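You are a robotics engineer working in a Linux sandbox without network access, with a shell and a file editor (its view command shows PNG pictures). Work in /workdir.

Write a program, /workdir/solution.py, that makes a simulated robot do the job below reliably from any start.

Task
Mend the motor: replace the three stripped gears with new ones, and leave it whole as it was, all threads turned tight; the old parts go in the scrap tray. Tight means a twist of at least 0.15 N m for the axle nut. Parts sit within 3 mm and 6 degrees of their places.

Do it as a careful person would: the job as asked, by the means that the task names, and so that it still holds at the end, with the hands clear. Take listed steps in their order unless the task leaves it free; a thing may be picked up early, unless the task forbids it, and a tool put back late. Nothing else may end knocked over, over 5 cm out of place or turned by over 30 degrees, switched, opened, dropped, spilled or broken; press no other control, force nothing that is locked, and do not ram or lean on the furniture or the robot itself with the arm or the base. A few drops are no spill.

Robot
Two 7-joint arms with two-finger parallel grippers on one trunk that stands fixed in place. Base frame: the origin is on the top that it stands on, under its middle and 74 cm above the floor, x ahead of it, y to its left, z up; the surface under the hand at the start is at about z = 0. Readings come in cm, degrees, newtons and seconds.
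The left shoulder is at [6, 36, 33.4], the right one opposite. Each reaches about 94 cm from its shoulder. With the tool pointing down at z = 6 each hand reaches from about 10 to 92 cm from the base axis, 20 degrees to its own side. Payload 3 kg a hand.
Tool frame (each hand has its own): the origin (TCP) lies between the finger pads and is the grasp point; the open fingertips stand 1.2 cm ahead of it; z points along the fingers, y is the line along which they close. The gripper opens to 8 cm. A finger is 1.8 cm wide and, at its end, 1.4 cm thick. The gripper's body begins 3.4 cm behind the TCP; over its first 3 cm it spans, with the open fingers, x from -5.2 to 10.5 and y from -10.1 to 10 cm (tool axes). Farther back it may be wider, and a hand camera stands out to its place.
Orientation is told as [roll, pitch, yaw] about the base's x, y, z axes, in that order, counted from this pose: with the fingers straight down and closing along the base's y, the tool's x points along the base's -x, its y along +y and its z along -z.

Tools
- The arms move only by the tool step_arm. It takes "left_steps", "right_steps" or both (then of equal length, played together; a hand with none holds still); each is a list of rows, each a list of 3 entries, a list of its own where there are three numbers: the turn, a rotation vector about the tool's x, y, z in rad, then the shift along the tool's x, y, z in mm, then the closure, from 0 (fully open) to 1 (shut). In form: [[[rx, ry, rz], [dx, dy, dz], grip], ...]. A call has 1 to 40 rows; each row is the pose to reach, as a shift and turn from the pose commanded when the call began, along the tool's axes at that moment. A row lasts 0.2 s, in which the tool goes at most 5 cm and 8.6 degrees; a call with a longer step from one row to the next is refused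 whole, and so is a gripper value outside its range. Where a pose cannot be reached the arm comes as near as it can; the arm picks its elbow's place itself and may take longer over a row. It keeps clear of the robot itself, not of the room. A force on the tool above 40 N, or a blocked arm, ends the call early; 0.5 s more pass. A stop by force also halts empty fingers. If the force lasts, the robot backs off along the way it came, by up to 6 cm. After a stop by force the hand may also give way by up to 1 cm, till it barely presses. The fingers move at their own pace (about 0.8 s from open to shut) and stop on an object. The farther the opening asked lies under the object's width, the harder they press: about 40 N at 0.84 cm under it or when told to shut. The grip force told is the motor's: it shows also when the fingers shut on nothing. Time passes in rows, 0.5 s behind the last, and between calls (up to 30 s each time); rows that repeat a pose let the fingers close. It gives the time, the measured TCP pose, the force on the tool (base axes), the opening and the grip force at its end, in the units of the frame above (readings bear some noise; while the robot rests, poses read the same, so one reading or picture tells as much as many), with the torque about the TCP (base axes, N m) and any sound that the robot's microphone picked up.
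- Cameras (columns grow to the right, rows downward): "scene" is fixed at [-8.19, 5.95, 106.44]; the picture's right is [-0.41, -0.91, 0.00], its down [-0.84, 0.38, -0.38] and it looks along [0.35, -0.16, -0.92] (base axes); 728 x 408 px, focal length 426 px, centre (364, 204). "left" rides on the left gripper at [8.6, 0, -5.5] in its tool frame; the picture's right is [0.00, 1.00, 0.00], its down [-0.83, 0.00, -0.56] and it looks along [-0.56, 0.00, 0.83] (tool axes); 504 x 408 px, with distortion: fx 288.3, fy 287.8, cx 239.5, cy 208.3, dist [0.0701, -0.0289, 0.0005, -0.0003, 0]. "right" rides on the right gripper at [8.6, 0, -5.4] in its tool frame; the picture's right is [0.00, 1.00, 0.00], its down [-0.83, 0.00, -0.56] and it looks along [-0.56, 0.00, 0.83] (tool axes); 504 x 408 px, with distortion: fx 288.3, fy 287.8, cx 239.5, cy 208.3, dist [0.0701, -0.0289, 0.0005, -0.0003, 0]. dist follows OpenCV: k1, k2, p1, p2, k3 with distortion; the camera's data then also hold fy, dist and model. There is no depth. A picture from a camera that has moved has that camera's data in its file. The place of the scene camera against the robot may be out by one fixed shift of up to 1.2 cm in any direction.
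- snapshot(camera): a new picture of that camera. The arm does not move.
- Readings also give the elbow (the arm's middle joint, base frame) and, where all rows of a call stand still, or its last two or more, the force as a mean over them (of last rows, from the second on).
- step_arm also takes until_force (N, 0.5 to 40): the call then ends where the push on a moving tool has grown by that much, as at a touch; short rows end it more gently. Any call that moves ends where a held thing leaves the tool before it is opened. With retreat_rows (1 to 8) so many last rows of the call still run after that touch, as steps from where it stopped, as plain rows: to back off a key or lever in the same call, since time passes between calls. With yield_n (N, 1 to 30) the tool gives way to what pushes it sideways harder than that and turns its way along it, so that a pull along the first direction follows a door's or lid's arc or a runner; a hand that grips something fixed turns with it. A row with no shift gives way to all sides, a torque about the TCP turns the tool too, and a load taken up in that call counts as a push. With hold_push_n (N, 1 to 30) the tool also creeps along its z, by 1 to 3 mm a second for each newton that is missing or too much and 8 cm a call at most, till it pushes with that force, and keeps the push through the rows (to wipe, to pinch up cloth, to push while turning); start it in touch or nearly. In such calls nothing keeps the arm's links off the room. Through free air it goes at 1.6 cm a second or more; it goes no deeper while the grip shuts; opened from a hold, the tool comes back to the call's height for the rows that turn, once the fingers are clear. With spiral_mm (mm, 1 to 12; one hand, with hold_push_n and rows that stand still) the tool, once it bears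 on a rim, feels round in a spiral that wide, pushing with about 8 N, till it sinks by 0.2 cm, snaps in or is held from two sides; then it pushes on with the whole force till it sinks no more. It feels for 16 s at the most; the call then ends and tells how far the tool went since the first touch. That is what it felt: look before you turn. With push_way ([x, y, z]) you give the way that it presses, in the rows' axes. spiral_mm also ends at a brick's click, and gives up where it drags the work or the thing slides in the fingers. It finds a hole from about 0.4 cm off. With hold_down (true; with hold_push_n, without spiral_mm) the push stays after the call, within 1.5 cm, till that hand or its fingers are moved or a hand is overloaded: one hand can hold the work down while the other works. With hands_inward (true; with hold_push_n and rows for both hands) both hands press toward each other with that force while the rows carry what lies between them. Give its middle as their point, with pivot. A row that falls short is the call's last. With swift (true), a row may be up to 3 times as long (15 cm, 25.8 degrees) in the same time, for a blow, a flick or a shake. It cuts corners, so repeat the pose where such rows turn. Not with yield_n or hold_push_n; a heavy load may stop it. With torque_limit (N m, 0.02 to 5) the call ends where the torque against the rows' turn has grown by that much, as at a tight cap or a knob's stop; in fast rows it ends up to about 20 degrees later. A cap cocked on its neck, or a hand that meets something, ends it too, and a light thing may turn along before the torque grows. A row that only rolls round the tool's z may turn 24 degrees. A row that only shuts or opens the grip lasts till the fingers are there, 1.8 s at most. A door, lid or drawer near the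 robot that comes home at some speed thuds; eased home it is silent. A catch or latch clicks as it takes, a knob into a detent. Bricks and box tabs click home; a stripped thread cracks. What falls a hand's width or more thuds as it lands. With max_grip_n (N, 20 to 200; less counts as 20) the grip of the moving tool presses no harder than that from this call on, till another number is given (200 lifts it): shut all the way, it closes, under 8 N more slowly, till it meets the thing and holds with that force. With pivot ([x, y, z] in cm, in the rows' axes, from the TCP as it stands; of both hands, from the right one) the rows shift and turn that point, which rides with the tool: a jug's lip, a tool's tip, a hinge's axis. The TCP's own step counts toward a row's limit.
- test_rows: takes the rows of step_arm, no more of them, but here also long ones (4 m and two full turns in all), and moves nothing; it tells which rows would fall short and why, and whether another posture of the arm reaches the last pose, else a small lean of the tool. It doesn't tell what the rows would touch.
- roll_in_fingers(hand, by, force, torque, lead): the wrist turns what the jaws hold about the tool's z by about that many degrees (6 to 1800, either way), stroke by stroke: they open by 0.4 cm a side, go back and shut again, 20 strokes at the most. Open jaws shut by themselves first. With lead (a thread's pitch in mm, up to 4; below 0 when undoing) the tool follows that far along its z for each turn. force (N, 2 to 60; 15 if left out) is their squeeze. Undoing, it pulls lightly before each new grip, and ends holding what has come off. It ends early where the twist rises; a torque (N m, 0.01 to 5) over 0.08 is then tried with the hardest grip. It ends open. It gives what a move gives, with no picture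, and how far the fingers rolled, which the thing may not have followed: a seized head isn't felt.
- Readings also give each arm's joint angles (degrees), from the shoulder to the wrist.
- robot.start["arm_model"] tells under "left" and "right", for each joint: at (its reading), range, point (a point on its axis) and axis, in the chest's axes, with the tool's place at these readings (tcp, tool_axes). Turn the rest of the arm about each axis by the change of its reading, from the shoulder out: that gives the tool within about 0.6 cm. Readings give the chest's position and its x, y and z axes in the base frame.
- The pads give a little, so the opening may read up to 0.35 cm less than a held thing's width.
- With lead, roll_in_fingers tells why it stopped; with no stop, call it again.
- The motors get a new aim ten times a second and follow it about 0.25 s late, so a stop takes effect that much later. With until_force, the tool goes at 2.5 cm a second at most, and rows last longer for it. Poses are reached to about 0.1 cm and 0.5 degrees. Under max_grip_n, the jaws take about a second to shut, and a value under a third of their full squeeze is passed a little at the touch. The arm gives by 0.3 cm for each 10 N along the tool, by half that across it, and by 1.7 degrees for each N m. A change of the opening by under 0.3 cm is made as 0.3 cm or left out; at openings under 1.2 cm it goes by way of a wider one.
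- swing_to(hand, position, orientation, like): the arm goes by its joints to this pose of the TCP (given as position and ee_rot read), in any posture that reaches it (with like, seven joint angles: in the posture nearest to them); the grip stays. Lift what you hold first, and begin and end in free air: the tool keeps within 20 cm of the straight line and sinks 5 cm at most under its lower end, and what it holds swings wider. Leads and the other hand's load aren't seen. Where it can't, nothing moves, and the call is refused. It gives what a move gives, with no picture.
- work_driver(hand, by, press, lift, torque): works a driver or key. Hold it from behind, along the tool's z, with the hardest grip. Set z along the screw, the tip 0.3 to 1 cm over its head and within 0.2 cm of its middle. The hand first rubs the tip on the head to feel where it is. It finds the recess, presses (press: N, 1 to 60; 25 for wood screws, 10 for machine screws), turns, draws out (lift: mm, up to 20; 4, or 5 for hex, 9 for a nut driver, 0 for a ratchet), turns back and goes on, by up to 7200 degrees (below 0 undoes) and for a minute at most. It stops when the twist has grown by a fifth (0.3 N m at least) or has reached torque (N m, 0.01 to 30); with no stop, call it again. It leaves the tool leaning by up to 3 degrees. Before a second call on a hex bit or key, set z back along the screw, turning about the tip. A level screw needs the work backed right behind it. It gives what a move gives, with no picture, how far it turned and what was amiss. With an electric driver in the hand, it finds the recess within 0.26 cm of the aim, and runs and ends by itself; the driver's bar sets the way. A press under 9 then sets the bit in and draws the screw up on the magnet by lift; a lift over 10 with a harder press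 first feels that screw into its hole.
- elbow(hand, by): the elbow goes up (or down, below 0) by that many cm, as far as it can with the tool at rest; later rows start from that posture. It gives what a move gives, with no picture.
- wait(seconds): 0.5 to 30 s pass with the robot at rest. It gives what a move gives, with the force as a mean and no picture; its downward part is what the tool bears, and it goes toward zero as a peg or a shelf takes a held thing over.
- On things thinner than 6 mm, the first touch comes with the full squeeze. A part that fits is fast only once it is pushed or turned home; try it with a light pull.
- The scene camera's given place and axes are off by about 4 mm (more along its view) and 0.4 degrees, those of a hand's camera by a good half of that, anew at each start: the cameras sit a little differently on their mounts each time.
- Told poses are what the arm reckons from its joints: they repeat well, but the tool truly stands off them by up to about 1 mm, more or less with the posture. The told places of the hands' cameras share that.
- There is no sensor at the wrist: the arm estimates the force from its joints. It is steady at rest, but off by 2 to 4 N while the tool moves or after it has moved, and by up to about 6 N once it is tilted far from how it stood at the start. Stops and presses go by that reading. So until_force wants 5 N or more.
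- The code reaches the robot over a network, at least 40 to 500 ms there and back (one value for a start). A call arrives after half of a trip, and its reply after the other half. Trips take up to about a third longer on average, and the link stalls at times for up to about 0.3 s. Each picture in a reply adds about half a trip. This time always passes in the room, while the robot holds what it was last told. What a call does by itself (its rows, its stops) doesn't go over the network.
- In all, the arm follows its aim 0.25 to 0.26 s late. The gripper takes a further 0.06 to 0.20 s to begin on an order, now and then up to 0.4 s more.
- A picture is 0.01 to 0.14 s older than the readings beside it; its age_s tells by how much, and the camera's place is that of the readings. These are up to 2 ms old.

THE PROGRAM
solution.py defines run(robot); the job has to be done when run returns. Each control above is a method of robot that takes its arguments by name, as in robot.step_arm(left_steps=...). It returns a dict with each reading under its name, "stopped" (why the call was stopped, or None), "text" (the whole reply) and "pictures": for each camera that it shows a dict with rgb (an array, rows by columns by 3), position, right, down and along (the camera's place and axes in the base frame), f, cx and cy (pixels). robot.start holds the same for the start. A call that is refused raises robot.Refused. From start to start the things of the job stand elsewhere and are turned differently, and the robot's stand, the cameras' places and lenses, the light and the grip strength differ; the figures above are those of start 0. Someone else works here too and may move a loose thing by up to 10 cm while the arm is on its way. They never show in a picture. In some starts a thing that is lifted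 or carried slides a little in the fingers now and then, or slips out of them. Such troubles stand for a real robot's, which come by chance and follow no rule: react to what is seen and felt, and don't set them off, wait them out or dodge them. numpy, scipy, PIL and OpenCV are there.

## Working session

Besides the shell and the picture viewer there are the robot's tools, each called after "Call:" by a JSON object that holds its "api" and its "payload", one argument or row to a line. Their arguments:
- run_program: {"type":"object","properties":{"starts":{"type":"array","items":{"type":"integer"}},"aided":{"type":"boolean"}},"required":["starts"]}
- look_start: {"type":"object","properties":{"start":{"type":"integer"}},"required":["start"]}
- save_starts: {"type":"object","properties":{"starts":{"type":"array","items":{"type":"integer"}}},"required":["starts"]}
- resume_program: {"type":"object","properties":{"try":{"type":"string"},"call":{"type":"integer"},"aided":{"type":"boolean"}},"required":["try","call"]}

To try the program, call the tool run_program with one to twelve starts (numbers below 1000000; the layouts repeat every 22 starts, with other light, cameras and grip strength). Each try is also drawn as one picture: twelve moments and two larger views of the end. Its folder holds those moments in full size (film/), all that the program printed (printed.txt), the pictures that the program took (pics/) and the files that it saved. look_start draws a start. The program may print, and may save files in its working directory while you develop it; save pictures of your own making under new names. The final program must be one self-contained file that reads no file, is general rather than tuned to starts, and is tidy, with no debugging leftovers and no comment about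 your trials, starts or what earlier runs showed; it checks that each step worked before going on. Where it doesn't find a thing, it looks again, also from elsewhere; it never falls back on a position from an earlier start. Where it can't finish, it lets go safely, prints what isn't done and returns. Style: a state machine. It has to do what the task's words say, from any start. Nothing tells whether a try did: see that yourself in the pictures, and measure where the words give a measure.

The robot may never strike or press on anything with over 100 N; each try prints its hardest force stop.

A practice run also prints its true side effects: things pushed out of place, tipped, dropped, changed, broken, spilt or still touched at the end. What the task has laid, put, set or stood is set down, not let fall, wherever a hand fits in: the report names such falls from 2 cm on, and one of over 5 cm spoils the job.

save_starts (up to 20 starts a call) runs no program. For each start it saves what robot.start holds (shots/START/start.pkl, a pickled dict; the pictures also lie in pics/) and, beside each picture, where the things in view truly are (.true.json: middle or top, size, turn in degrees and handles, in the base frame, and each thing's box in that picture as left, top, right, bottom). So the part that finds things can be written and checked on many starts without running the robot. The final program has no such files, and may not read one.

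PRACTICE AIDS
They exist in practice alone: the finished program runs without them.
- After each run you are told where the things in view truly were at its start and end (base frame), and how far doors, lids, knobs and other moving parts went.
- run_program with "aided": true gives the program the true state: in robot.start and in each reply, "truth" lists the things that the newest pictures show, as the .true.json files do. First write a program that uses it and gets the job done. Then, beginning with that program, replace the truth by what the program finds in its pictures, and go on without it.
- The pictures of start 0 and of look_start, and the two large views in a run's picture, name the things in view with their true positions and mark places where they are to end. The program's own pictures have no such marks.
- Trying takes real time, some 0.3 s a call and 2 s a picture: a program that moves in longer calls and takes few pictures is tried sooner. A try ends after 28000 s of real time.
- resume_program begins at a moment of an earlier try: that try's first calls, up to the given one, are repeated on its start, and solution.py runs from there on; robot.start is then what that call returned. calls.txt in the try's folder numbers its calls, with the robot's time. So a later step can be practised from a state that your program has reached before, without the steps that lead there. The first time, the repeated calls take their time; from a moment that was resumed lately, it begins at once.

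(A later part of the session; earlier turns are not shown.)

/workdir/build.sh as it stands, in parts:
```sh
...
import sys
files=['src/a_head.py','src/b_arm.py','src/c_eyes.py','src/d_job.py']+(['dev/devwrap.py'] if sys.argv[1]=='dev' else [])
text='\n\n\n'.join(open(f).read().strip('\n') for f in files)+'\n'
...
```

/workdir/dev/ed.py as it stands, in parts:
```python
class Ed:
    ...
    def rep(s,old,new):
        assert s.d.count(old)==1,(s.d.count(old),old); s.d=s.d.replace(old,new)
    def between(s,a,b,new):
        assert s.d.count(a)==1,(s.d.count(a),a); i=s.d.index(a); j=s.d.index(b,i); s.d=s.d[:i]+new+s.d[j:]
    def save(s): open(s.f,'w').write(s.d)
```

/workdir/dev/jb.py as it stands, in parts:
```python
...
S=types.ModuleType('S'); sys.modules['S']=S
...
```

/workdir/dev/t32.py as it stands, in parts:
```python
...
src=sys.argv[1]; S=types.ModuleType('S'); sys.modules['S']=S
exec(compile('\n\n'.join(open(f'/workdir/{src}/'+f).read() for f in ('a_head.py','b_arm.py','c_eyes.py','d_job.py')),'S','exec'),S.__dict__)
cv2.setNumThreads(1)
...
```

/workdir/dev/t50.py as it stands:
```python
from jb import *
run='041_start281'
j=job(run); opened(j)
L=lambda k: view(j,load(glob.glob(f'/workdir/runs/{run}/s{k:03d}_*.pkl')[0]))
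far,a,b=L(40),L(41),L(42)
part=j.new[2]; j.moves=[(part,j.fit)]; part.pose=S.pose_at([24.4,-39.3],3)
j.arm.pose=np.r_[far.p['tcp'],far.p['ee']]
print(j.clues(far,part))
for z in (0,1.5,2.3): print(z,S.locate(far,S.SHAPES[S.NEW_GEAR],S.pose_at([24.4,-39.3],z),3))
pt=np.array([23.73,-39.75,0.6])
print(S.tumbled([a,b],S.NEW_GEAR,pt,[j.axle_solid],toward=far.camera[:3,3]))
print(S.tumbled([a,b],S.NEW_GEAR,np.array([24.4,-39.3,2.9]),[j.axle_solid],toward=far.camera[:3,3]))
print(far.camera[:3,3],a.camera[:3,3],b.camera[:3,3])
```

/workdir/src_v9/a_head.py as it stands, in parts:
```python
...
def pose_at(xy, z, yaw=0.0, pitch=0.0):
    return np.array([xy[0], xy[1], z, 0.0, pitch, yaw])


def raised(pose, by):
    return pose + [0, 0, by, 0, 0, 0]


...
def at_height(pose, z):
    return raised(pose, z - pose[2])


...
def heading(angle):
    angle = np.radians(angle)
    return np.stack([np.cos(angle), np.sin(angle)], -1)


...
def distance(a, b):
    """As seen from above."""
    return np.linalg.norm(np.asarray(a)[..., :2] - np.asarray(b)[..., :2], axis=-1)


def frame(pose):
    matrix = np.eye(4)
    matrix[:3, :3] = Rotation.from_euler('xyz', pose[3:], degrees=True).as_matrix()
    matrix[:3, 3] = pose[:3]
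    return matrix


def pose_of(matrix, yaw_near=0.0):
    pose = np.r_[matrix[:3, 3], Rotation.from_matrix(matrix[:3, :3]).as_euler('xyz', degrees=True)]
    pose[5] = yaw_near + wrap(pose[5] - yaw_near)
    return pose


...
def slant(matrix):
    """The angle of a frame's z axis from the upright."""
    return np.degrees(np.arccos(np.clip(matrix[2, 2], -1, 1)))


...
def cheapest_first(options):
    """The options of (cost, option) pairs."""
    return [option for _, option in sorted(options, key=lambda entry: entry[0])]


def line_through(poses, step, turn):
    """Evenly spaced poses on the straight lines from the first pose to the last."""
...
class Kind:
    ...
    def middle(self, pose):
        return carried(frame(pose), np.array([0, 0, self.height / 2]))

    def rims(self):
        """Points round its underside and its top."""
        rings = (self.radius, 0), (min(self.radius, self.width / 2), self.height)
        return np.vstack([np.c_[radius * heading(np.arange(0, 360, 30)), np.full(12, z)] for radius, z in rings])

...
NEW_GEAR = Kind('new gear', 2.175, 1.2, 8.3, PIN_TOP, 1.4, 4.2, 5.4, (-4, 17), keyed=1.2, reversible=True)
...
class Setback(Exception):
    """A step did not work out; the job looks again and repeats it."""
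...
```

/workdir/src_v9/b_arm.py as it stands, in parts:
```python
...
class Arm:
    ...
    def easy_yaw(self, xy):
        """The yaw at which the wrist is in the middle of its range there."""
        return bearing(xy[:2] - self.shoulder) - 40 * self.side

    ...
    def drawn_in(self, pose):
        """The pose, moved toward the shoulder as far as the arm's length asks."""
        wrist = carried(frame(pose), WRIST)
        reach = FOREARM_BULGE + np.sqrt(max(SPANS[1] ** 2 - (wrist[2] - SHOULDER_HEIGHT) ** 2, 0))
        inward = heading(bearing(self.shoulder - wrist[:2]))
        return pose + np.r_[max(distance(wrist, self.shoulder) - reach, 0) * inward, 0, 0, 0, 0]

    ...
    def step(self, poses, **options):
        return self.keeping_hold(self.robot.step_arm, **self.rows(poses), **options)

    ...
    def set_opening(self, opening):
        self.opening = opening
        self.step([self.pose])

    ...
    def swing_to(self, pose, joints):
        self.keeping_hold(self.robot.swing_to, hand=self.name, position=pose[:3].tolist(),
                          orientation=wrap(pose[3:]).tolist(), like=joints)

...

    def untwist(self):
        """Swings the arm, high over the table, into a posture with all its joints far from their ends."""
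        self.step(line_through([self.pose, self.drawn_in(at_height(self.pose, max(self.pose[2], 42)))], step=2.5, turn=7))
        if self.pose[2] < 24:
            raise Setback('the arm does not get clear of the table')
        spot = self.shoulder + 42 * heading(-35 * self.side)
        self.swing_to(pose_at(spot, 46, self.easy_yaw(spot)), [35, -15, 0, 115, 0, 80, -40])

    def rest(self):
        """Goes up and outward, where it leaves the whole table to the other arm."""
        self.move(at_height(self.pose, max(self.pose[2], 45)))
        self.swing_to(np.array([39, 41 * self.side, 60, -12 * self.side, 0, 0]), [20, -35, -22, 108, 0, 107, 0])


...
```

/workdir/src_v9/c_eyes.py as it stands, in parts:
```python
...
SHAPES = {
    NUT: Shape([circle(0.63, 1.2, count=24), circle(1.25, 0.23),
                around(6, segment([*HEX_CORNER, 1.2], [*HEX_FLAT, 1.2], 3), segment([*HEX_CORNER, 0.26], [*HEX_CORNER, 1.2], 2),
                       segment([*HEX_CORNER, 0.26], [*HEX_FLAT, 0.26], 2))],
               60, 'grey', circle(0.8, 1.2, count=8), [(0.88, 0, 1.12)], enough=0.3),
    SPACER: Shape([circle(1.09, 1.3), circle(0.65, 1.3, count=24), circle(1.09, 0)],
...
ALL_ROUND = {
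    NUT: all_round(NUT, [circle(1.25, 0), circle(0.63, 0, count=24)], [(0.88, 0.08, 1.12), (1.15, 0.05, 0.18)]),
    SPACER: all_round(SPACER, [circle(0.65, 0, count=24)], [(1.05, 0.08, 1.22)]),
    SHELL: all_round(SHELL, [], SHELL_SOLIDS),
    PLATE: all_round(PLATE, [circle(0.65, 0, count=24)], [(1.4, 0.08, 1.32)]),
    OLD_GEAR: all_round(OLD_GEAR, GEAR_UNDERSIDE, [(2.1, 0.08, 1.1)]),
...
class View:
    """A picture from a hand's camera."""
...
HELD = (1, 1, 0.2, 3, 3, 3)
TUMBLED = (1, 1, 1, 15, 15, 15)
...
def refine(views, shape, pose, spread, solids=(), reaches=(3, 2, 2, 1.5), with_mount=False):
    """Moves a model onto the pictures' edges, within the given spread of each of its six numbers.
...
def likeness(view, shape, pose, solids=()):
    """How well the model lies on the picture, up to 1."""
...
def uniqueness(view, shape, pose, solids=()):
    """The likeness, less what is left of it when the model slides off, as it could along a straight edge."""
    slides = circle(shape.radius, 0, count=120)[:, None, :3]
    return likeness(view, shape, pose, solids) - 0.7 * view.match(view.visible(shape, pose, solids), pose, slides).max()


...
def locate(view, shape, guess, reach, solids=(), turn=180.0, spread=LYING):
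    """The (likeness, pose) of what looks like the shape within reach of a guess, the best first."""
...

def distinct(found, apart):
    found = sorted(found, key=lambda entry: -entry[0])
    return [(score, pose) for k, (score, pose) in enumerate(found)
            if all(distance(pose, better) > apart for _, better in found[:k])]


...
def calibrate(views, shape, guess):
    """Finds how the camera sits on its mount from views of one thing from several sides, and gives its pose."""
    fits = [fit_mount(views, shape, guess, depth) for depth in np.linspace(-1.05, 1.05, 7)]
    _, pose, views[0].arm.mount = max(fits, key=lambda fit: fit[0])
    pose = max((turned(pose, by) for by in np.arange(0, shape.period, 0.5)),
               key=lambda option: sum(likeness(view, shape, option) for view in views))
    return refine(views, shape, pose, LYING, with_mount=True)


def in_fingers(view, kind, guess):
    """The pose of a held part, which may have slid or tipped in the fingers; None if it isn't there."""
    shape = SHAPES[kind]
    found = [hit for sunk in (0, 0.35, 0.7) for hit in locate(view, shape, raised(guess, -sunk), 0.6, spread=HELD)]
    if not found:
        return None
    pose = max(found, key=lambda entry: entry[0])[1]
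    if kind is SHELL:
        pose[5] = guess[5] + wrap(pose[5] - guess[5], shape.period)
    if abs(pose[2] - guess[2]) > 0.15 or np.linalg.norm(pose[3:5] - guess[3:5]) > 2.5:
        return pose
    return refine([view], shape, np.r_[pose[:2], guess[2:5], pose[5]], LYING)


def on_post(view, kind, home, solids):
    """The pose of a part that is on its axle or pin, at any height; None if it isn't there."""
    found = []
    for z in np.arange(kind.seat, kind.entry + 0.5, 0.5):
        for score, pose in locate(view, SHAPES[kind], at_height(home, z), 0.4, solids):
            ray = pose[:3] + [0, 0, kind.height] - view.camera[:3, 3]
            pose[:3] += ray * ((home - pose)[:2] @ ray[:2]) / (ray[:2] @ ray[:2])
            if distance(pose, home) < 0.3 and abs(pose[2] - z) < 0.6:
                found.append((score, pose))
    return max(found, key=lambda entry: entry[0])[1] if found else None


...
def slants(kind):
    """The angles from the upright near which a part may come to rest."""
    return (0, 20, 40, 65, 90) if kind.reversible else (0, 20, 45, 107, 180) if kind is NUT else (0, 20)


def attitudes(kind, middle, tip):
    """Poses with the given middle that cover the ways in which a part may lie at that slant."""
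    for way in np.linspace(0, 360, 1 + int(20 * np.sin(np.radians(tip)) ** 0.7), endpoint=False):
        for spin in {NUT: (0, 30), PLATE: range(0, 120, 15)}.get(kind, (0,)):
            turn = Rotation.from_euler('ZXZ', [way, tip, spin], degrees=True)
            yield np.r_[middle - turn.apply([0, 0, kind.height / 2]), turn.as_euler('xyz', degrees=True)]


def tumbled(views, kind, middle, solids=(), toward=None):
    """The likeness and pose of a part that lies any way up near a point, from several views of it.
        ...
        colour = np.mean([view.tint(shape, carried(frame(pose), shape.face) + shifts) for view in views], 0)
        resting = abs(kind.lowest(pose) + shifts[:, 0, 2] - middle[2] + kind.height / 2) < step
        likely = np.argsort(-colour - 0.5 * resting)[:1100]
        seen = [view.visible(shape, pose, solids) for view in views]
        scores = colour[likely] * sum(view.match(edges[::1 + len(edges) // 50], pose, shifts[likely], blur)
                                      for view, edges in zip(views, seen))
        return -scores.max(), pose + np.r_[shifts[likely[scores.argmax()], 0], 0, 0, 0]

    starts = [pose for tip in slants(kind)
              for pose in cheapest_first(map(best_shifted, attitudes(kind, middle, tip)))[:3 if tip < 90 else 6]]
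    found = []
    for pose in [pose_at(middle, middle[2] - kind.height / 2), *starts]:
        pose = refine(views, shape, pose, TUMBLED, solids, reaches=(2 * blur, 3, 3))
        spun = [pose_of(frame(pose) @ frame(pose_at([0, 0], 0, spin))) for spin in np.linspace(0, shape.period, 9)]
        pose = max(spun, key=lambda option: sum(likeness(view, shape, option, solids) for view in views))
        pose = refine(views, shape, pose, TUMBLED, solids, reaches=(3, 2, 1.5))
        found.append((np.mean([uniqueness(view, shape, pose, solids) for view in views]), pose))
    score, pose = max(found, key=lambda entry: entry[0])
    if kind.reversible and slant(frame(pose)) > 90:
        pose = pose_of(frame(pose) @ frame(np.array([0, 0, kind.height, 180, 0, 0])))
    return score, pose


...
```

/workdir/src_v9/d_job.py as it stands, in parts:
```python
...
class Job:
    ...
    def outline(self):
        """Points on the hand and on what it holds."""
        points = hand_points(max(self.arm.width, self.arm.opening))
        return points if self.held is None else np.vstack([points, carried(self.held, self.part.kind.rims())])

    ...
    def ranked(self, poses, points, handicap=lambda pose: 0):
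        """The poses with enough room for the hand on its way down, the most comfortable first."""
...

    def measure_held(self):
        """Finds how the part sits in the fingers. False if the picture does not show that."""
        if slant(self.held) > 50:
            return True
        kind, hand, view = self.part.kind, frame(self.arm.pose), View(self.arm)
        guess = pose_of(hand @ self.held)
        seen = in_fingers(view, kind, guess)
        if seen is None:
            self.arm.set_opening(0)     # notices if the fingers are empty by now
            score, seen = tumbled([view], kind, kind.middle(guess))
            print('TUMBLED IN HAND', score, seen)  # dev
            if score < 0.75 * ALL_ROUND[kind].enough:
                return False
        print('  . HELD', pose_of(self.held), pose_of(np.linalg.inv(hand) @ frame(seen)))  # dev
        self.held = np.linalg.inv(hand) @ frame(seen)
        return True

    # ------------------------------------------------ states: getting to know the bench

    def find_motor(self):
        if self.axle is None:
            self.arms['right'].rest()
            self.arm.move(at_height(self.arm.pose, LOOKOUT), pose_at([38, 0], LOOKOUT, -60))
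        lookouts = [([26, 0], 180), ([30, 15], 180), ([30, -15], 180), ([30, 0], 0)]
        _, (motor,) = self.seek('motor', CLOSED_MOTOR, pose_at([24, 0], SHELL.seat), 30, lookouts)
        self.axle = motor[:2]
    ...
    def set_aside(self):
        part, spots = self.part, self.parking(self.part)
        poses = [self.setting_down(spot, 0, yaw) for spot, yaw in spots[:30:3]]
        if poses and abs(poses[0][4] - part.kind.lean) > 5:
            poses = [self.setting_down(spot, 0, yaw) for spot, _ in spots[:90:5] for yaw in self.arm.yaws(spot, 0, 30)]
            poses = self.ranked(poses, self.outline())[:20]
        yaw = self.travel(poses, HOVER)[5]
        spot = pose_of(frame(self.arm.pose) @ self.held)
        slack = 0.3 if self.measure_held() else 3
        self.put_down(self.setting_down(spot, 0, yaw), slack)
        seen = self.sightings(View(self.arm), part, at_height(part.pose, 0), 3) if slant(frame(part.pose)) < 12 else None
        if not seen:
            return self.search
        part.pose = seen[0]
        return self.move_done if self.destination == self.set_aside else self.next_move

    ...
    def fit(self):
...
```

View /workdir/v/m.png

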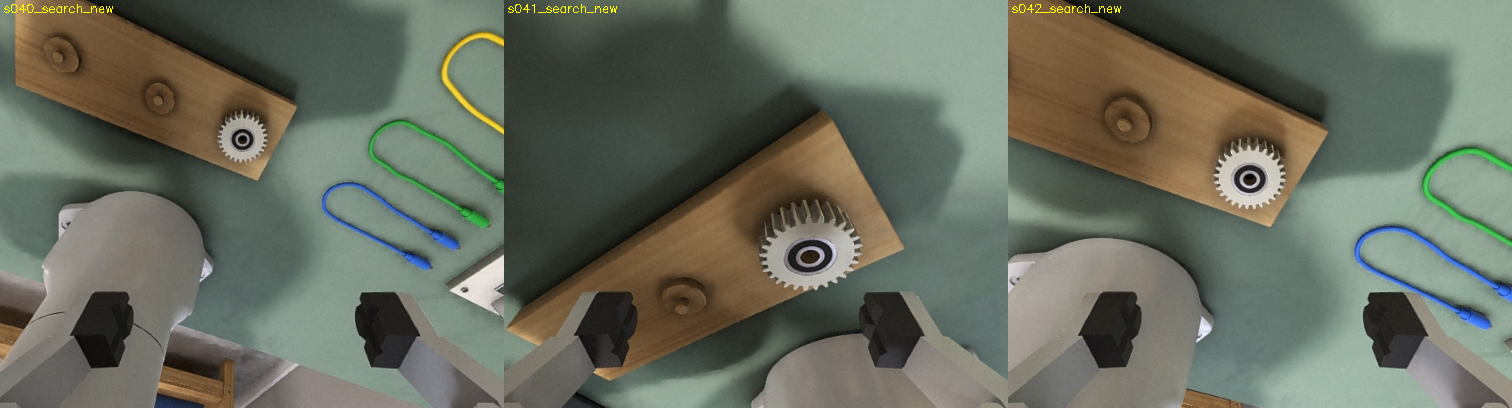

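```bash
cd /workdir && python - <<'P'
import sys; sys.path.insert(0,'dev')
from ed import Ed
e=Ed('c_eyes.py')
e.between("    starts = [pose for tip in slants(kind)","    if kind.reversible and slant",'''    def fitted(pose):
        pose = refine(views, shape, pose, TUMBLED, solids, reaches=(2 * blur, 3, 3))
        spun = [pose_of(frame(pose) @ frame(pose_at([0, 0], 0, spin))) for spin in np.linspace(0, shape.period, 9)]
        pose = max(spun, key=lambda option: sum(likeness(view, shape, option, solids) for view in views))
        pose = refine(views, shape, pose, TUMBLED, solids, reaches=(3, 2, 1.5))
        return np.mean([uniqueness(view, shape, pose, solids) for view in views]), pose

    found = [fitted(pose) for tip in slants(kind)
             for pose in cheapest_first(map(best_shifted, attitudes(kind, middle, tip)))[:3 if tip < 90 else 6]]
    found += [fitted(pose_at(place, place[2] - kind.height / 2)) for place in (middle, kind.middle(likeliest(found)[1]))]
    score, pose = likeliest(found)
''')
e.rep('''def distinct(found, apart):''','''def likeliest(found):
    """The (likeness, pose) with the highest likeness."""
    return max(found, key=lambda entry: entry[0])


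def distinct(found, apart):''')
e.rep("    pose = max(found, key=lambda entry: entry[0])[1]\n","    pose = likeliest(found)[1]\n")
e.rep("    return max(found, key=lambda entry: entry[0])[1] if found else None","    return likeliest(found)[1] if found else None")
e.rep("max(fits, key=lambda fit: fit[0])","likeliest(fits)")
e.rep('''    """The (likeness, pose) with the highest likeness."""''','''    """The entry with the highest likeness."""''')
e.save()
P
cd dev; cat >> t50.py <<'P'
c=L(43); hand=c.hand
held=S.frame(np.array([-0.18,0.19,-1.35,12.65,2.84,48.45])); guess=S.pose_of(hand@held); m=S.NEW_GEAR.middle(guess)
print('guess',guess,m)
print('in_fingers',S.in_fingers(c,S.NEW_GEAR,guess))
lev=S.pose_at(m,m[2]-0.6)
print('level',S.in_fingers(c,S.NEW_GEAR,lev), [S.locate(c,S.SHAPES[S.NEW_GEAR],S.raised(lev,-k),0.6,spread=S.HELD) for k in (0,.35)])
print(S.tumbled([c],S.NEW_GEAR,m))
f=S.refine([c],S.ALL_ROUND[S.NEW_GEAR],S.in_fingers(c,S.NEW_GEAR,lev),S.TUMBLED); print(f,S.uniqueness(c,S.ALL_ROUND[S.NEW_GEAR],f))
P
python t50.py
```

```text
[array([ 23.85, -39.72,   0.6 ]), array([ 25.22, -34.98,   2.1 ])]
0 [(np.float64(0.7787751374082005), array([ 23.85, -39.72,   0.  ,  -0.  ,   0.  ,  -0.  ]))]
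1.5 [(np.float64(0.6566316209703383), array([ 24.33, -39.42,   1.5 ,   0.  ,  -0.  ,   4.89]))]
2.3 [(np.float64(0.6704316047638673), array([ 24.59, -39.26,   2.3 ,   0.  ,  -0.  ,   4.87]))]
(np.float64(0.42023045363290146), array([ 24.7 , -39.39,   2.48,  -0.35,  -0.15,   4.93]))
(np.float64(0.5268989553675811), array([ 24.47, -39.35,   2.26,  -0.29,   0.46,   5.01]))
[ 32.39 -34.45  27.46] [ 33.45 -41.19  12.58] [ 31.53 -34.98  18.66]
guess [ 24.47 -39.49   7.39  12.85   2.62 178.46] [ 24.45 -39.36   7.98]
in_fingers [ 24.29 -39.17   7.01   8.29   2.24 176.73]
level [ 24.59 -39.32   7.38   0.    -0.     4.89] [[(np.float64(0.6007461752177418), array([ 24.6 , -39.3 ,   7.36,   0.87,  -1.06,   4.77]))], [(np.float64(0.6147934992940379), array([ 24.5 , -39.2 ,   7.28,   1.03,  -0.24,   5.51]))]]
(np.float64(0.3094410209233397), array([ 23.37, -37.95,   6.31,   9.93,   0.5 ,  39.15]))
[ 24.54 -39.24   7.32   1.14  -0.42   5.27] 0.49267891471083824
```

```bash
cd /workdir && python - <<'P'
import sys; sys.path.insert(0,'dev')
from ed import Ed
e=Ed('c_eyes.py')
e.rep('''    found = [hit for sunk in (0, 0.35, 0.7) for hit in locate(view, shape, raised(guess, -sunk), 0.6, spread=HELD)]
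''','''    starts = [guess] if slant(frame(guess)) < 4 else [guess, kind.level_at(kind.middle(guess), guess[5])]
    found = [hit for start, sunk in product(starts, (0, 0.35, 0.7))
             for hit in locate(view, shape, raised(start, -sunk), 0.6, spread=HELD)]
''')
e.rep("fitted(pose_at(place, place[2] - kind.height / 2))","fitted(kind.level_at(place))")
e.save()
e=Ed('a_head.py')
e.rep('''    def rims(self):''','''    def level_at(self, middle, yaw=0.0):
        return pose_at(middle, middle[2] - self.height / 2, yaw)

    def rims(self):''')
e.save()
e=Ed('d_job.py')
e.between("    def measure_held(self):","    # ------------------------------------------------ states: getting to know",'''    def measure_held(self):
        """Finds how the part sits in the fingers. False if the picture leaves that in doubt."""
        if slant(self.held) > 50:
            return True
        kind, hand, view = self.part.kind, frame(self.arm.pose), View(self.arm)
        guess = pose_of(hand @ self.held)
        score, seen = 1.0, in_fingers(view, kind, guess)
        if seen is None:
            self.arm.set_opening(0)     # notices if the fingers are empty by now
            score, seen = tumbled([view], kind, kind.middle(guess))
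            print('TUMBLED IN HAND', score, seen)  # dev
        if score > ALL_ROUND[kind].enough:
            print('  . HELD', pose_of(self.held), pose_of(np.linalg.inv(hand) @ frame(seen)))  # dev
            self.held = np.linalg.inv(hand) @ frame(seen)
        return score > 1.5 * ALL_ROUND[kind].enough

''')
e.rep('''            poses = self.ranked(poses, self.outline())[:20]
''','''            poses = self.ranked(poses, self.outline(), lambda pose: distance(pose, spots[0][0]) / 8)[:20]
''')
e.save()
e=Ed('b_arm.py')
e.between("    def untwist(self):","    def rest(self):",'''    def untwist(self):
        """Swings the arm, high over the table and away from the wall, into a posture with all its joints far from their ends."""
        spot = self.shoulder + 42 * heading(-35 * self.side)
        high = self.drawn_in(at_height(self.pose, max(self.pose[2], 42)))
        self.step(line_through([self.pose, high, np.r_[min(high[0], spot[0] + 5), high[1:]]], step=2.5, turn=7))
        if self.pose[2] < 24:
            raise Setback('the arm does not get clear of the table')
        self.swing_to(pose_at(spot, 46, self.easy_yaw(spot)), [35, -15, 0, 115, 0, 80, -40])

''')
e.save()
P
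cd dev; python t50.py | tail -5; cd ..; ./build.sh dev; grep -n "HELD" runs/041_start290/log.txt | tail -8 | cut -c1-150;  dev/lg.sh 041_start275 144 156 260 | grep -v "^STATE\|   pic" | cut -c1-260
```

```text
guess [ 24.47 -39.49   7.39  12.85   2.62 178.46] [ 24.45 -39.36   7.98]
in_fingers [ 24.51 -39.2    7.28  -0.99   0.17 178.84]
level [ 24.59 -39.32   7.38   0.    -0.     4.89] [[(np.float64(0.6007461752177418), array([ 24.6 , -39.3 ,   7.36,   0.87,  -1.06,   4.77]))], [(np.float64(0.6147934992940379), array([ 24.5 , -39.2 ,   7.28,   1.03,  -0.24,   5.51]))]]
(np.float64(0.3094410209233397), array([ 23.37, -37.95,   6.31,   9.93,   0.5 ,  39.15]))
[ 24.54 -39.24   7.32   1.14  -0.42   5.27] 0.49267891471083824
497:  . HELD [  1.16   0.05  -1.5   35.83 -18.89 -66.2 ] [  1.13   0.01  -1.52  35.89 -18.76 -66.39]
503:  . HELD [  1.13   0.01  -1.52  35.89 -18.76 -66.39] [  1.13  -0.01  -1.52  35.9  -18.75 -66.41]
531:  . HELD [  0.     0.01  -7.93   0.1   -0.16 160.24] [  0.02   0.    -7.93   0.07  -0.16 160.15]
537:  . HELD [  0.02   0.    -7.93   0.07  -0.16 160.15] [  0.01  -0.01  -7.92   0.07  -0.16 160.13]
563:  . HELD [ 0.    0.01 -1.39 -0.28 -0.14 44.9 ] [ 0.02 -0.01 -1.39 -0.28 -0.14 44.9 ]
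569:  . HELD [ 0.02 -0.01 -1.39 -0.28 -0.14 44.9 ] [ 0.02 -0.03 -1.39 -0.29 -0.15 44.94]
596:  . HELD [-0.02 -0.01 -1.59  0.    0.   -0.17] [-0.02 -0.02 -1.59  0.    0.   -0.37]
602:  . HELD [-0.02 -0.02 -1.59  0.    0.   -0.37] [-0.04 -0.01 -1.59  0.    0.01  0.01]
  # 144 407.1 r739   [27.36,25.52,14.54] [0.3,24.2,0.1] [-0.7,0.7,-2.1] 4.2 [7.7,-20.1,15.3,169.1,16.6,54.6,8.7]  
  # 146 409.1 r743   [27.54,25.36,6.03] [-0.2,24.4,-0.2] [-0.5,1.3,-1.5] 4.2 [7.0,1.5,15.9,168.2,16.3,34.0,7.5]  
  # 147 411.6 r746  uf7 [27.45,25.47,3.57] [-0.2,24.4,-0.1] [0.2,0.4,-2.5] 4.2 [7.0,8.2,15.3,167.3,15.1,28.2,7.7]  
  # 148 413.4 r749  uf6 [27.52,25.5,3.03] [0.3,23.9,0.0] [0.4,1.4,-0.5] 4.2 [7.5,9.5,14.9,167.2,14.1,26.6,8.7] STOP  6: touch 
  # 149 414.7 r751  uf6 [27.46,25.49,2.99] [0.3,23.9,0.1] [0.1,0.7,-1.8] 4.2 [7.5,9.6,14.9,167.3,14.2,26.4,8.7] STOP  3: touch 
scrap: something lies in the way
  # 152 417.3 r756   [27.46,25.48,9.29] [0.0,24.0,0.2] [-0.5,1.2,-2.0] 4.2 [7.6,-7.5,15.6,169.4,17.0,41.4,7.9]  
  . HELD [ 0.05  0.03 -1.37  0.   -0.2  -0.04] [ 0.77  0.01 -1.44 -0.21  2.32 -0.13]
  # 154 418.8 r759 elbow {'by': 15} [27.46,25.48,9.27] [0.0,24.0,0.2] [-0.7,1.1,-2.1] 4.2 [7.6,-7.4,15.6,169.4,17.0,41.4,7.8]  
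  # 156 421.6 r763   [34.73,27.89,20.13] [0.0,25.3,0.1] [-1.2,0.8,-1.9] 4.2 [2.6,-16.6,10.4,155.2,8.8,66.4,6.7]  
  . TRAY [((0.8726584404032576), array([25.85, 27.78, -0.  , -0.01, -0.01, 88.75]))] [25.87 27.83 -0.   -0.01 -0.   88.71]
```

Call:
{"api": "run_program", "payload": {
  "starts": [296,297,298,299,300,301,302,303,304,305,306,290],
  "aided": true
}}

```text
start 296: the program ran to its end; ended at 912 s after 409 calls; force stops 0; side effects: none; picture: runs/042_start296/film.png
truly, at the start (base frame, cm): planet gear middle [20.5, -3.2, 2.9], turned -80.0 degrees; planet gear middle [21.8, -10.6, 2.9], turned -49.0 degrees; planet gear middle [23.2, -18.0, 2.9], turned -18.0 degrees; hub shell middle [15.0, 12.0, 9.0], turned -90.0 degrees; axle nut middle [15.0, 12.0, 14.9], turned -90.0 degrees; mot scrap top [25.0, 32.9, 0.4], turned -92.0 degrees; hub motor leaflet middle [43.3, 12.2, 13.3], turned -90.0 degrees; yellow t-shirt middle [33.1, 64.1, 3.5], its own corners (two of the hem, then the upper outer ends) [[27.1, 61.7, 0.1], [32.2, 66.4, 0.1], [43.9, 63.1, 0.1], [35.5, 60.3, 0.1]], the middle of its top edge [34.7, 61.9, 7.6], 17% lying open
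truly, at the end (base frame, cm): planet gear middle [11.6, 12.0, 8.9], turned -7.0 degrees; planet gear middle [16.7, 9.1, 8.9], turned 153.0 degrees; planet gear middle [16.7, 14.9, 8.9], turned 6.0 degrees; hub shell middle [15.0, 12.0, 9.0], turned -90.0 degrees; axle spacer middle [15.0, 12.0, 13.6], turned -58.0 degrees; axle nut middle [15.0, 12.0, 14.9], turned 7.0 degrees; stripped gear middle [26.9, 35.1, 1.0], turned -165.0 degrees; stripped gear middle [23.3, 30.6, 1.0], turned -175.0 degrees; stripped gear middle [24.7, 25.9, 1.0], turned 91.0 degrees; mot scrap top [25.0, 32.9, 0.4], turned -92.0 degrees; scrap tray middle [25.0, 32.9, 1.5], turned -92.0 degrees; hub motor core middle [15.0, 12.0, 8.0], turned -90.0 degrees; hub motor leaflet middle [43.3, 12.2, 13.3], turned -90.0 degrees; yellow t-shirt middle [33.1, 64.1, 3.5], its own corners (two of the hem, then the upper outer ends) [[27.1, 61.7, 0.1], [32.2, 66.4, 0.1], [43.9, 63.1, 0.1], [35.5, 60.3, 0.1]], the middle of its top edge [34.7, 61.9, 7.6], 17% lying open
ROLLED OVER [ -85.5  -32.7  157.    92.1   14.2   57.6 -127.8]
The motor is mended.

start 297: the program ran to its end; ended at 880 s after 371 calls; force stops 0; side effects: none; picture: runs/042_start297/film.png
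truly, at the start (base frame, cm): planet gear middle [23.5, -13.9, 2.9], turned -89.0 degrees; planet gear middle [23.6, -21.4, 2.9], turned -58.0 degrees; planet gear middle [23.6, -28.9, 2.9], turned -27.0 degrees; hub shell middle [15.0, 2.0, 9.0], turned -90.0 degrees; axle nut middle [15.0, 2.0, 14.9], turned -90.0 degrees; mot scrap top [25.9, 27.8, 0.4], turned -91.0 degrees; hub motor leaflet middle [45.6, 1.9, 13.3], turned -85.0 degrees
truly, at the end (base frame, cm): hub shell middle [15.0, 2.0, 9.0], turned -90.0 degrees; axle nut middle [15.0, 2.0, 14.9], turned 72.0 degrees; stripped gear middle [26.9, 25.4, 1.0], turned 1.0 degrees; stripped gear middle [25.5, 30.7, 1.0], turned -60.0 degrees; stripped gear middle [25.7, 21.4, 1.0], turned -80.0 degrees; mot scrap top [25.9, 27.8, 0.4], turned -91.0 degrees; scrap tray middle [25.9, 27.8, 1.5], turned -91.0 degrees; hub motor core middle [15.0, 2.0, 8.0], turned -90.0 degrees; hub motor leaflet middle [45.6, 1.9, 13.3], turned -85.0 degrees; yellow t-shirt middle [33.1, 54.1, 3.5], its own corners (two of the hem, then the upper outer ends) [[27.1, 51.7, 0.1], [32.2, 56.4, 0.1], [43.9, 53.1, 0.1], [35.5, 50.3, 0.1]], the middle of its top edge [34.7, 51.9, 7.6], 17% lying open
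SPIRAL new gear [ 0.    0.03 -0.13  0.01 -0.01 -0.27]
The motor is mended.

start 298: the program ran to its end; ended at 1052 s after 379 calls; force stops 0; side effects: none; picture: runs/042_start298/film.png
truly, at the start (base frame, cm): planet gear middle [25.3, -13.2, 2.9], turned -115.0 degrees; planet gear middle [22.1, -20.0, 2.9], turned -84.0 degrees; planet gear middle [18.9, -26.7, 2.9], turned -53.0 degrees; hub shell middle [15.0, 2.0, 9.0], turned -90.0 degrees; axle nut middle [15.0, 2.0, 14.9], turned -90.0 degrees; mot scrap top [22.1, 25.6, 0.4], turned -116.0 degrees; white lead middle [45.9, -46.0, 0.3]; hub motor leaflet middle [45.1, 2.6, 13.3], turned -93.0 degrees; white plug middle [47.9, -55.6, 0.6], turned 0.0 degrees; yellow lead middle [38.2, -47.6, 0.3]; white plug middle [43.9, -55.6, 0.6], turned 0.0 degrees
truly, at the end (base frame, cm): hub shell middle [15.0, 2.0, 9.0], turned -90.0 degrees; axle nut middle [15.0, 2.0, 14.9], turned 71.0 degrees; stripped gear middle [22.4, 23.0, 1.0], turned -30.0 degrees; stripped gear middle [27.1, 28.3, 1.0], turned -31.0 degrees; stripped gear middle [21.8, 30.8, 1.0], turned -5.0 degrees; mot scrap top [22.1, 25.6, 0.4], turned -116.0 degrees; scrap tray middle [22.1, 25.6, 1.5], turned -116.0 degrees; hub motor core middle [15.0, 2.0, 8.0], turned -90.0 degrees; hub motor leaflet middle [45.1, 2.6, 13.3], turned -93.0 degrees; gear board middle [22.1, -20.0, 1.5], turned -115.0 degrees; yellow t-shirt middle [33.1, 54.1, 3.5], its own corners (two of the hem, then the upper outer ends) [[27.1, 51.7, 0.1], [32.2, 56.4, 0.1], [43.9, 53.1, 0.1], [35.6, 50.2, 0.1]], the middle of its top edge [34.7, 51.9, 7.6], 17% lying open
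AGAIN new gear [ 0.02 -0.05 -0.11  0.01 -0.01 -0.01]
The motor is mended.

start 299: the program ran to its end; ended at 968 s after 402 calls; force stops 0; side effects: none; picture: runs/042_start299/film.png
truly, at the start (base frame, cm): planet gear middle [27.0, -25.3, 2.9], turned -108.0 degrees; planet gear middle [24.7, -32.5, 2.9], turned -77.0 degrees; planet gear middle [22.3, -39.6, 2.9], turned -46.0 degrees; hub shell middle [15.0, -8.0, 9.0], turned -90.0 degrees; axle nut middle [15.0, -8.0, 14.9], turned -90.0 degrees; mot scrap top [20.0, 13.9, 0.4], turned -104.0 degrees; hub motor leaflet middle [44.7, -7.0, 13.3], turned -86.0 degrees; yellow lead middle [38.2, -57.6, 0.3]; white lead middle [45.9, -56.0, 0.3]; green lead middle [30.3, -57.5, 0.3]; white plug middle [43.9, -65.6, 0.6], turned 0.0 degrees; yellow plug middle [40.1, -67.1, 0.6], turned 0.0 degrees; yellow plug middle [36.1, -67.1, 0.6], turned 0.0 degrees; blue lead middle [22.6, -57.6, 0.3]; white plug middle [47.9, -65.6, 0.6], turned 0.0 degrees; green plug middle [32.3, -67.1, 0.6], turned 0.0 degrees
truly, at the end (base frame, cm): hub shell middle [15.0, -8.0, 9.0], turned -90.0 degrees; axle nut middle [15.0, -8.0, 14.9], turned -51.0 degrees; stripped gear middle [22.6, 10.9, 1.0], turned -15.0 degrees; stripped gear middle [18.3, 7.3, 1.0], turned -106.0 degrees; stripped gear middle [20.2, 16.3, 1.0], turned -35.0 degrees; mot scrap top [20.0, 13.9, 0.4], turned -104.0 degrees; hub motor core middle [15.0, -8.0, 8.0], turned -90.0 degrees; scrap tray middle [20.0, 13.9, 1.5], turned -104.0 degrees; hub motor leaflet middle [44.7, -7.0, 13.3], turned -86.0 degrees
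SPIRAL new gear [ 0.04  0.04 -0.09  0.1  -0.01  0.04]
The motor is mended.

start 300: the program ran to its end; ended at 914 s after 368 calls; force stops 0; side effects: none; picture: runs/042_start300/film.png
truly, at the start (base frame, cm): planet gear middle [26.3, -21.5, 2.9], turned -103.0 degrees; planet gear middle [24.6, -28.8, 2.9], turned -72.0 degrees; planet gear middle [22.9, -36.1, 2.9], turned -41.0 degrees; hub shell middle [15.0, -8.0, 9.0], turned -90.0 degrees; axle nut middle [15.0, -8.0, 14.9], turned -90.0 degrees; mot scrap top [22.8, 16.9, 0.4], turned -92.0 degrees; hub motor leaflet middle [43.8, -4.6, 13.3], turned -89.0 degrees; yellow lead middle [38.2, -57.6, 0.3]; white lead middle [45.9, -56.0, 0.3]; green lead middle [30.3, -57.5, 0.3]; white plug middle [43.9, -65.6, 0.6], turned 0.0 degrees; yellow plug middle [40.1, -67.1, 0.6], turned 0.0 degrees; white plug middle [47.9, -65.6, 0.6], turned 0.0 degrees; yellow plug middle [36.1, -67.1, 0.6], turned 0.0 degrees; green plug middle [32.3, -67.1, 0.6], turned 0.0 degrees; green plug middle [28.3, -67.1, 0.6], turned 0.0 degrees
truly, at the end (base frame, cm): hub shell middle [15.0, -8.0, 9.0], turned -90.0 degrees; axle nut middle [15.0, -8.0, 14.9], turned -108.0 degrees; stripped gear middle [22.5, 10.4, 1.0], turned -89.0 degrees; stripped gear middle [26.0, 16.9, 1.0], turned 0.0 degrees; stripped gear middle [20.7, 19.5, 1.0], turned -5.0 degrees; mot scrap top [22.8, 16.9, 0.4], turned -92.0 degrees; scrap tray middle [22.8, 16.9, 1.5], turned -92.0 degrees; hub motor core middle [15.0, -8.0, 8.0], turned -90.0 degrees; hub motor leaflet middle [43.8, -4.6, 13.3], turned -89.0 degrees; yellow t-shirt middle [33.1, 44.1, 3.5], its own corners (two of the hem, then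 the upper outer ends) [[27.1, 41.7, 0.1], [32.2, 46.4, 0.1], [43.9, 43.1, 0.1], [35.5, 40.3, 0.1]], the middle of its top edge [34.7, 41.9, 7.6], 17% lying open
MOVED axle nut [ 37.98  26.31   0.     0.     0.   -22.26] [37.98 26.33 -0.    0.   -0.   13.4 ]
The motor is mended.

start 301: the program ran to its end; ended at 920 s after 360 calls; force stops 0; side effects: none; picture: runs/042_start301/film.png
truly, at the start (base frame, cm): planet gear middle [23.2, -14.5, 2.9], turned -88.0 degrees; planet gear middle [23.5, -22.0, 2.9], turned -57.0 degrees; planet gear middle [23.7, -29.5, 2.9], turned -26.0 degrees; hub shell middle [15.0, 2.0, 9.0], turned -90.0 degrees; axle nut middle [15.0, 2.0, 14.9], turned -90.0 degrees; mot scrap top [23.5, 27.6, 0.4], turned -98.0 degrees; hub motor leaflet middle [44.0, 3.9, 13.3], turned -87.0 degrees
truly, at the end (base frame, cm): hub shell middle [15.0, 2.0, 9.0], turned -90.0 degrees; axle nut middle [15.0, 2.0, 14.9], turned 132.0 degrees; stripped gear middle [24.8, 25.1, 1.0], turned -15.0 degrees; stripped gear middle [27.4, 31.7, 1.0], turned -15.0 degrees; stripped gear middle [22.5, 21.5, 1.0], turned -79.0 degrees; mot scrap top [23.5, 27.6, 0.4], turned -98.0 degrees; scrap tray middle [23.5, 27.6, 1.5], turned -98.0 degrees; hub motor core middle [15.0, 2.0, 8.0], turned -90.0 degrees; hub motor leaflet middle [44.0, 3.9, 13.3], turned -87.0 degrees; yellow t-shirt middle [33.1, 54.1, 3.5], its own corners (two of the hem, then the upper outer ends) [[27.1, 51.7, 0.1], [32.2, 56.4, 0.1], [43.9, 53.1, 0.1], [35.6, 50.2, 0.1]], the middle of its top edge [34.7, 51.9, 7.6], 17% lying open
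AGAIN axle nut [ 0.03 -0.04 -0.07 -0.2  -0.19 -0.1 ]
The motor is mended.

start 302: the program ran to its end; ended at 818 s after 378 calls; force stops 0; side effects: mot worn2 is still touched; picture: runs/042_start302/film.png
truly, at the start (base frame, cm): planet gear middle [23.4, -20.8, 2.9], turned -97.0 degrees; planet gear middle [22.4, -28.2, 2.9], turned -66.0 degrees; planet gear middle [21.5, -35.7, 2.9], turned -35.0 degrees; hub shell middle [15.0, -8.0, 9.0], turned -90.0 degrees; axle nut middle [15.0, -8.0, 14.9], turned -90.0 degrees; mot scrap top [21.7, 16.3, 0.4], turned -70.0 degrees; hub motor leaflet middle [45.3, -7.8, 13.3], turned -86.0 degrees
truly, at the end (base frame, cm): planet gear middle [23.4, -20.8, 2.9], turned -97.0 degrees; planet gear middle [22.4, -28.2, 2.9], turned -66.0 degrees; planet gear middle [21.5, -35.7, 2.9], turned -35.0 degrees; retaining plate middle [55.7, 41.3, 0.7], turned -22.0 degrees; hub shell middle [38.0, 24.0, 4.0], turned 9.0 degrees; axle spacer middle [50.0, 36.1, 0.7], turned -61.0 degrees; axle nut middle [50.0, 29.9, 0.6], turned 22.0 degrees; stripped gear middle [24.1, 9.9, 1.0], turned -74.0 degrees; stripped gear middle [20.8, 13.6, 1.0], turned -15.0 degrees; stripped gear middle [16.9, -5.0, 22.6], turned 86.0 degrees; mot scrap top [21.7, 16.3, 0.4], turned -70.0 degrees; hub motor core middle [15.3, -7.9, 8.0], turned -92.0 degrees; hub motor leaflet middle [45.3, -7.8, 13.3], turned -86.0 degrees; scrap tray middle [21.7, 16.3, 1.5], turned -70.0 degrees; gear board middle [22.4, -28.2, 1.5], turned -97.0 degrees
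grasp: the fingers did not close on the part
Not done: scrap stripped gear, fit new gear, fit new gear, fit new gear, fit retaining plate, fit hub shell, fit spacer, fit axle nut

start 303: the program ran to its end; ended at 930 s after 362 calls; force stops 0; side effects: none; picture: runs/042_start303/film.png
truly, at the start (base frame, cm): planet gear middle [22.8, -24.4, 2.9], turned -84.0 degrees; planet gear middle [24.4, -39.3, 2.9], turned -22.0 degrees; hub shell middle [15.0, -8.0, 9.0], turned -90.0 degrees; axle spacer middle [15.0, -8.0, 13.6], turned -90.0 degrees; axle nut middle [15.0, -8.0, 14.9], turned -90.0 degrees; mot scrap top [18.6, 15.3, 0.4], turned -96.0 degrees; hub motor leaflet middle [45.2, -6.9, 13.3], turned -87.0 degrees; yellow lead middle [38.2, -57.6, 0.3]; green lead middle [30.3, -57.5, 0.3]; white lead middle [45.9, -56.0, 0.3]; white plug middle [43.9, -65.6, 0.6], turned 0.0 degrees; yellow plug middle [36.1, -67.1, 0.6], turned 0.0 degrees; yellow plug middle [40.1, -67.1, 0.6], turned 0.0 degrees; green plug middle [32.3, -67.1, 0.6], turned 0.0 degrees; white plug middle [47.9, -65.6, 0.6], turned 0.0 degrees; green plug middle [28.3, -67.1, 0.6], turned 0.0 degrees
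truly, at the end (base frame, cm): hub shell middle [15.0, -8.0, 9.0], turned -90.0 degrees; axle spacer middle [15.0, -8.0, 13.6], turned -48.0 degrees; axle nut middle [15.0, -8.0, 14.9], turned -111.0 degrees; stripped gear middle [17.8, 8.5, 1.0], turned -90.0 degrees; stripped gear middle [18.6, 17.7, 1.0], turned -31.0 degrees; stripped gear middle [21.1, 12.7, 1.0], turned 11.0 degrees; mot scrap top [18.6, 15.3, 0.4], turned -96.0 degrees; scrap tray middle [18.6, 15.3, 1.5], turned -96.0 degrees; hub motor core middle [15.0, -8.0, 8.0], turned -90.0 degrees; hub motor leaflet middle [45.2, -6.9, 13.3], turned -87.0 degrees
SPIRAL new gear [ 0.01  0.03 -0.07 -0.2   0.2  -0.08]
The motor is mended.

start 304: the program ran to its end; ended at 896 s after 382 calls; force stops 0; side effects: none; picture: runs/042_start304/film.png
truly, at the start (base frame, cm): planet gear middle [25.7, -24.9, 2.9], turned -90.0 degrees; planet gear middle [25.6, -32.4, 2.9], turned -59.0 degrees; planet gear middle [25.6, -39.9, 2.9], turned -28.0 degrees; hub shell middle [15.0, -8.0, 9.0], turned -90.0 degrees; axle spacer middle [15.0, -8.0, 13.6], turned -90.0 degrees; axle nut middle [15.0, -8.0, 14.9], turned -90.0 degrees; mot scrap top [24.2, 14.8, 0.4], turned -80.0 degrees; hub motor leaflet middle [44.5, -5.8, 13.3], turned -87.0 degrees; green lead middle [30.3, -57.5, 0.3]; yellow lead middle [38.2, -57.6, 0.3]; gear board middle [25.6, -32.4, 1.5], turned -90.0 degrees; blue lead middle [22.6, -57.6, 0.3]; white lead middle [45.9, -56.0, 0.3]
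truly, at the end (base frame, cm): hub shell middle [15.0, -8.0, 9.0], turned -90.0 degrees; axle spacer middle [15.0, -8.0, 13.6], turned -29.0 degrees; axle nut middle [15.0, -8.0, 14.9], turned -48.0 degrees; stripped gear middle [26.8, 12.8, 1.0], turned 0.0 degrees; stripped gear middle [25.6, 8.1, 1.0], turned -75.0 degrees; stripped gear middle [23.9, 17.3, 1.0], turned -35.0 degrees; mot scrap top [24.2, 14.8, 0.4], turned -80.0 degrees; scrap tray middle [24.2, 14.8, 1.5], turned -80.0 degrees; hub motor core middle [15.0, -8.0, 8.0], turned -90.0 degrees; hub motor leaflet middle [44.5, -5.8, 13.3], turned -87.0 degrees
AGAIN new gear [ 0.02  0.02 -0.14  0.2   0.   -0.02]
The motor is mended.

start 305: the program ran to its end; ended at 1025 s after 373 calls; force stops 0; side effects: none; picture: runs/042_start305/film.png
truly, at the start (base frame, cm): planet gear middle [25.0, -22.9, 2.9], turned -88.0 degrees; planet gear middle [25.2, -30.4, 2.9], turned -57.0 degrees; planet gear middle [25.5, -37.9, 2.9], turned -26.0 degrees; hub shell middle [15.0, -8.0, 9.0], turned -90.0 degrees; axle nut middle [15.0, -8.0, 14.9], turned -90.0 degrees; mot scrap top [19.4, 16.0, 0.4], turned -109.0 degrees; hub motor leaflet middle [45.3, -7.0, 13.3], turned -96.0 degrees; green lead middle [30.3, -57.5, 0.3]; yellow lead middle [38.2, -57.6, 0.3]; white lead middle [45.9, -56.0, 0.3]; blue lead middle [22.6, -57.6, 0.3]; gear board middle [25.2, -30.4, 1.5], turned -88.0 degrees; yellow plug middle [36.1, -67.1, 0.6], turned 0.0 degrees; green plug middle [32.3, -67.1, 0.6], turned 0.0 degrees; yellow plug middle [40.1, -67.1, 0.6], turned 0.0 degrees; green plug middle [28.3, -67.1, 0.6], turned 0.0 degrees
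truly, at the end (base frame, cm): hub shell middle [15.0, -8.0, 9.0], turned -90.0 degrees; stripped gear middle [20.3, 13.2, 1.0], turned -15.0 degrees; stripped gear middle [17.1, 9.3, 1.0], turned -105.0 degrees; stripped gear middle [20.0, 18.6, 1.0], turned -64.0 degrees; mot scrap top [19.4, 16.0, 0.4], turned -109.0 degrees; scrap tray middle [19.4, 16.0, 1.5], turned -109.0 degrees; hub motor core middle [15.0, -8.0, 8.0], turned -90.0 degrees; hub motor leaflet middle [45.3, -7.0, 13.3], turned -96.0 degrees
TWIST retaining plate -2 [ 0.02  0.01  0.85 -0.2  -0.2   1.99]
The motor is mended.

start 306: the program ran to its end; ended at 1029 s after 383 calls; force stops 0; side effects: none; picture: runs/042_start306/film.png
truly, at the start (base frame, cm): planet gear middle [22.2, -13.9, 2.9], turned -98.0 degrees; planet gear middle [21.3, -21.3, 2.9], turned -67.0 degrees; hub shell middle [15.0, 2.0, 9.0], turned -90.0 degrees; axle spacer middle [15.0, 2.0, 13.6], turned -90.0 degrees; axle nut middle [15.0, 2.0, 14.9], turned -90.0 degrees; mot scrap top [24.0, 25.9, 0.4], turned -94.0 degrees; hub motor leaflet middle [42.8, 4.1, 13.3], turned -90.0 degrees
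truly, at the end (base frame, cm): hub shell middle [15.0, 2.0, 9.0], turned -90.0 degrees; axle spacer middle [15.0, 2.0, 13.6], turned -88.0 degrees; axle nut middle [15.0, 2.0, 14.9], turned 128.0 degrees; stripped gear middle [25.4, 23.5, 1.0], turned 0.0 degrees; stripped gear middle [23.5, 19.5, 1.0], turned -90.0 degrees; stripped gear middle [27.3, 30.4, 1.0], turned -5.0 degrees; mot scrap top [24.0, 25.9, 0.4], turned -94.0 degrees; scrap tray middle [24.0, 25.9, 1.5], turned -94.0 degrees; hub motor core middle [15.0, 2.0, 8.0], turned -90.0 degrees; hub motor leaflet middle [42.8, 4.1, 13.3], turned -90.0 degrees; yellow t-shirt middle [33.1, 54.1, 3.5], its own corners (two of the hem, then the upper outer ends) [[27.1, 51.7, 0.1], [32.2, 56.4, 0.1], [43.9, 53.1, 0.1], [35.6, 50.2, 0.1]], the middle of its top edge [34.7, 51.9, 7.6], 17% lying open; gear board middle [21.2, -21.3, 1.5], turned -98.0 degrees
AGAIN new gear [-0.06 -0.03 -0.18  0.1   0.09  0.12]
The motor is mended.

start 290: the program ran to its end; ended at 1089 s after 448 calls; force stops 0; side effects: none; picture: runs/042_start290/film.png
truly, at the start (base frame, cm): planet gear middle [23.6, -14.4, 2.9], turned -95.0 degrees; planet gear middle [22.9, -21.8, 2.9], turned -64.0 degrees; planet gear middle [22.2, -29.3, 2.9], turned -33.0 degrees; hub shell middle [15.0, 2.0, 9.0], turned -90.0 degrees; axle nut middle [15.0, 2.0, 14.9], turned -90.0 degrees; mot scrap top [24.6, 22.5, 0.4], turned -101.0 degrees; hub motor leaflet middle [44.0, 2.0, 13.3], turned -90.0 degrees; white lead middle [45.9, -46.0, 0.3]; gear board middle [22.9, -21.8, 1.5], turned -95.0 degrees
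truly, at the end (base frame, cm): hub shell middle [15.0, 2.0, 9.0], turned -90.0 degrees; axle nut middle [15.0, 2.0, 14.9], turned 132.0 degrees; stripped gear middle [27.3, 19.7, 1.0], turned -15.0 degrees; stripped gear middle [22.2, 20.7, 1.0], turned -16.0 degrees; stripped gear middle [23.3, 16.0, 1.0], turned -94.0 degrees; mot scrap top [24.6, 22.5, 0.4], turned -101.0 degrees; hub motor core middle [15.0, 2.0, 8.0], turned -90.0 degrees; scrap tray middle [24.6, 22.5, 1.5], turned -101.0 degrees; hub motor leaflet middle [44.0, 2.0, 13.3], turned -90.0 degrees; gear board middle [22.9, -21.8, 1.5], turned -95.0 degrees
FOUND [ 54.42  38.2    0.     0.     0.   112.84]
The motor is mended.
```

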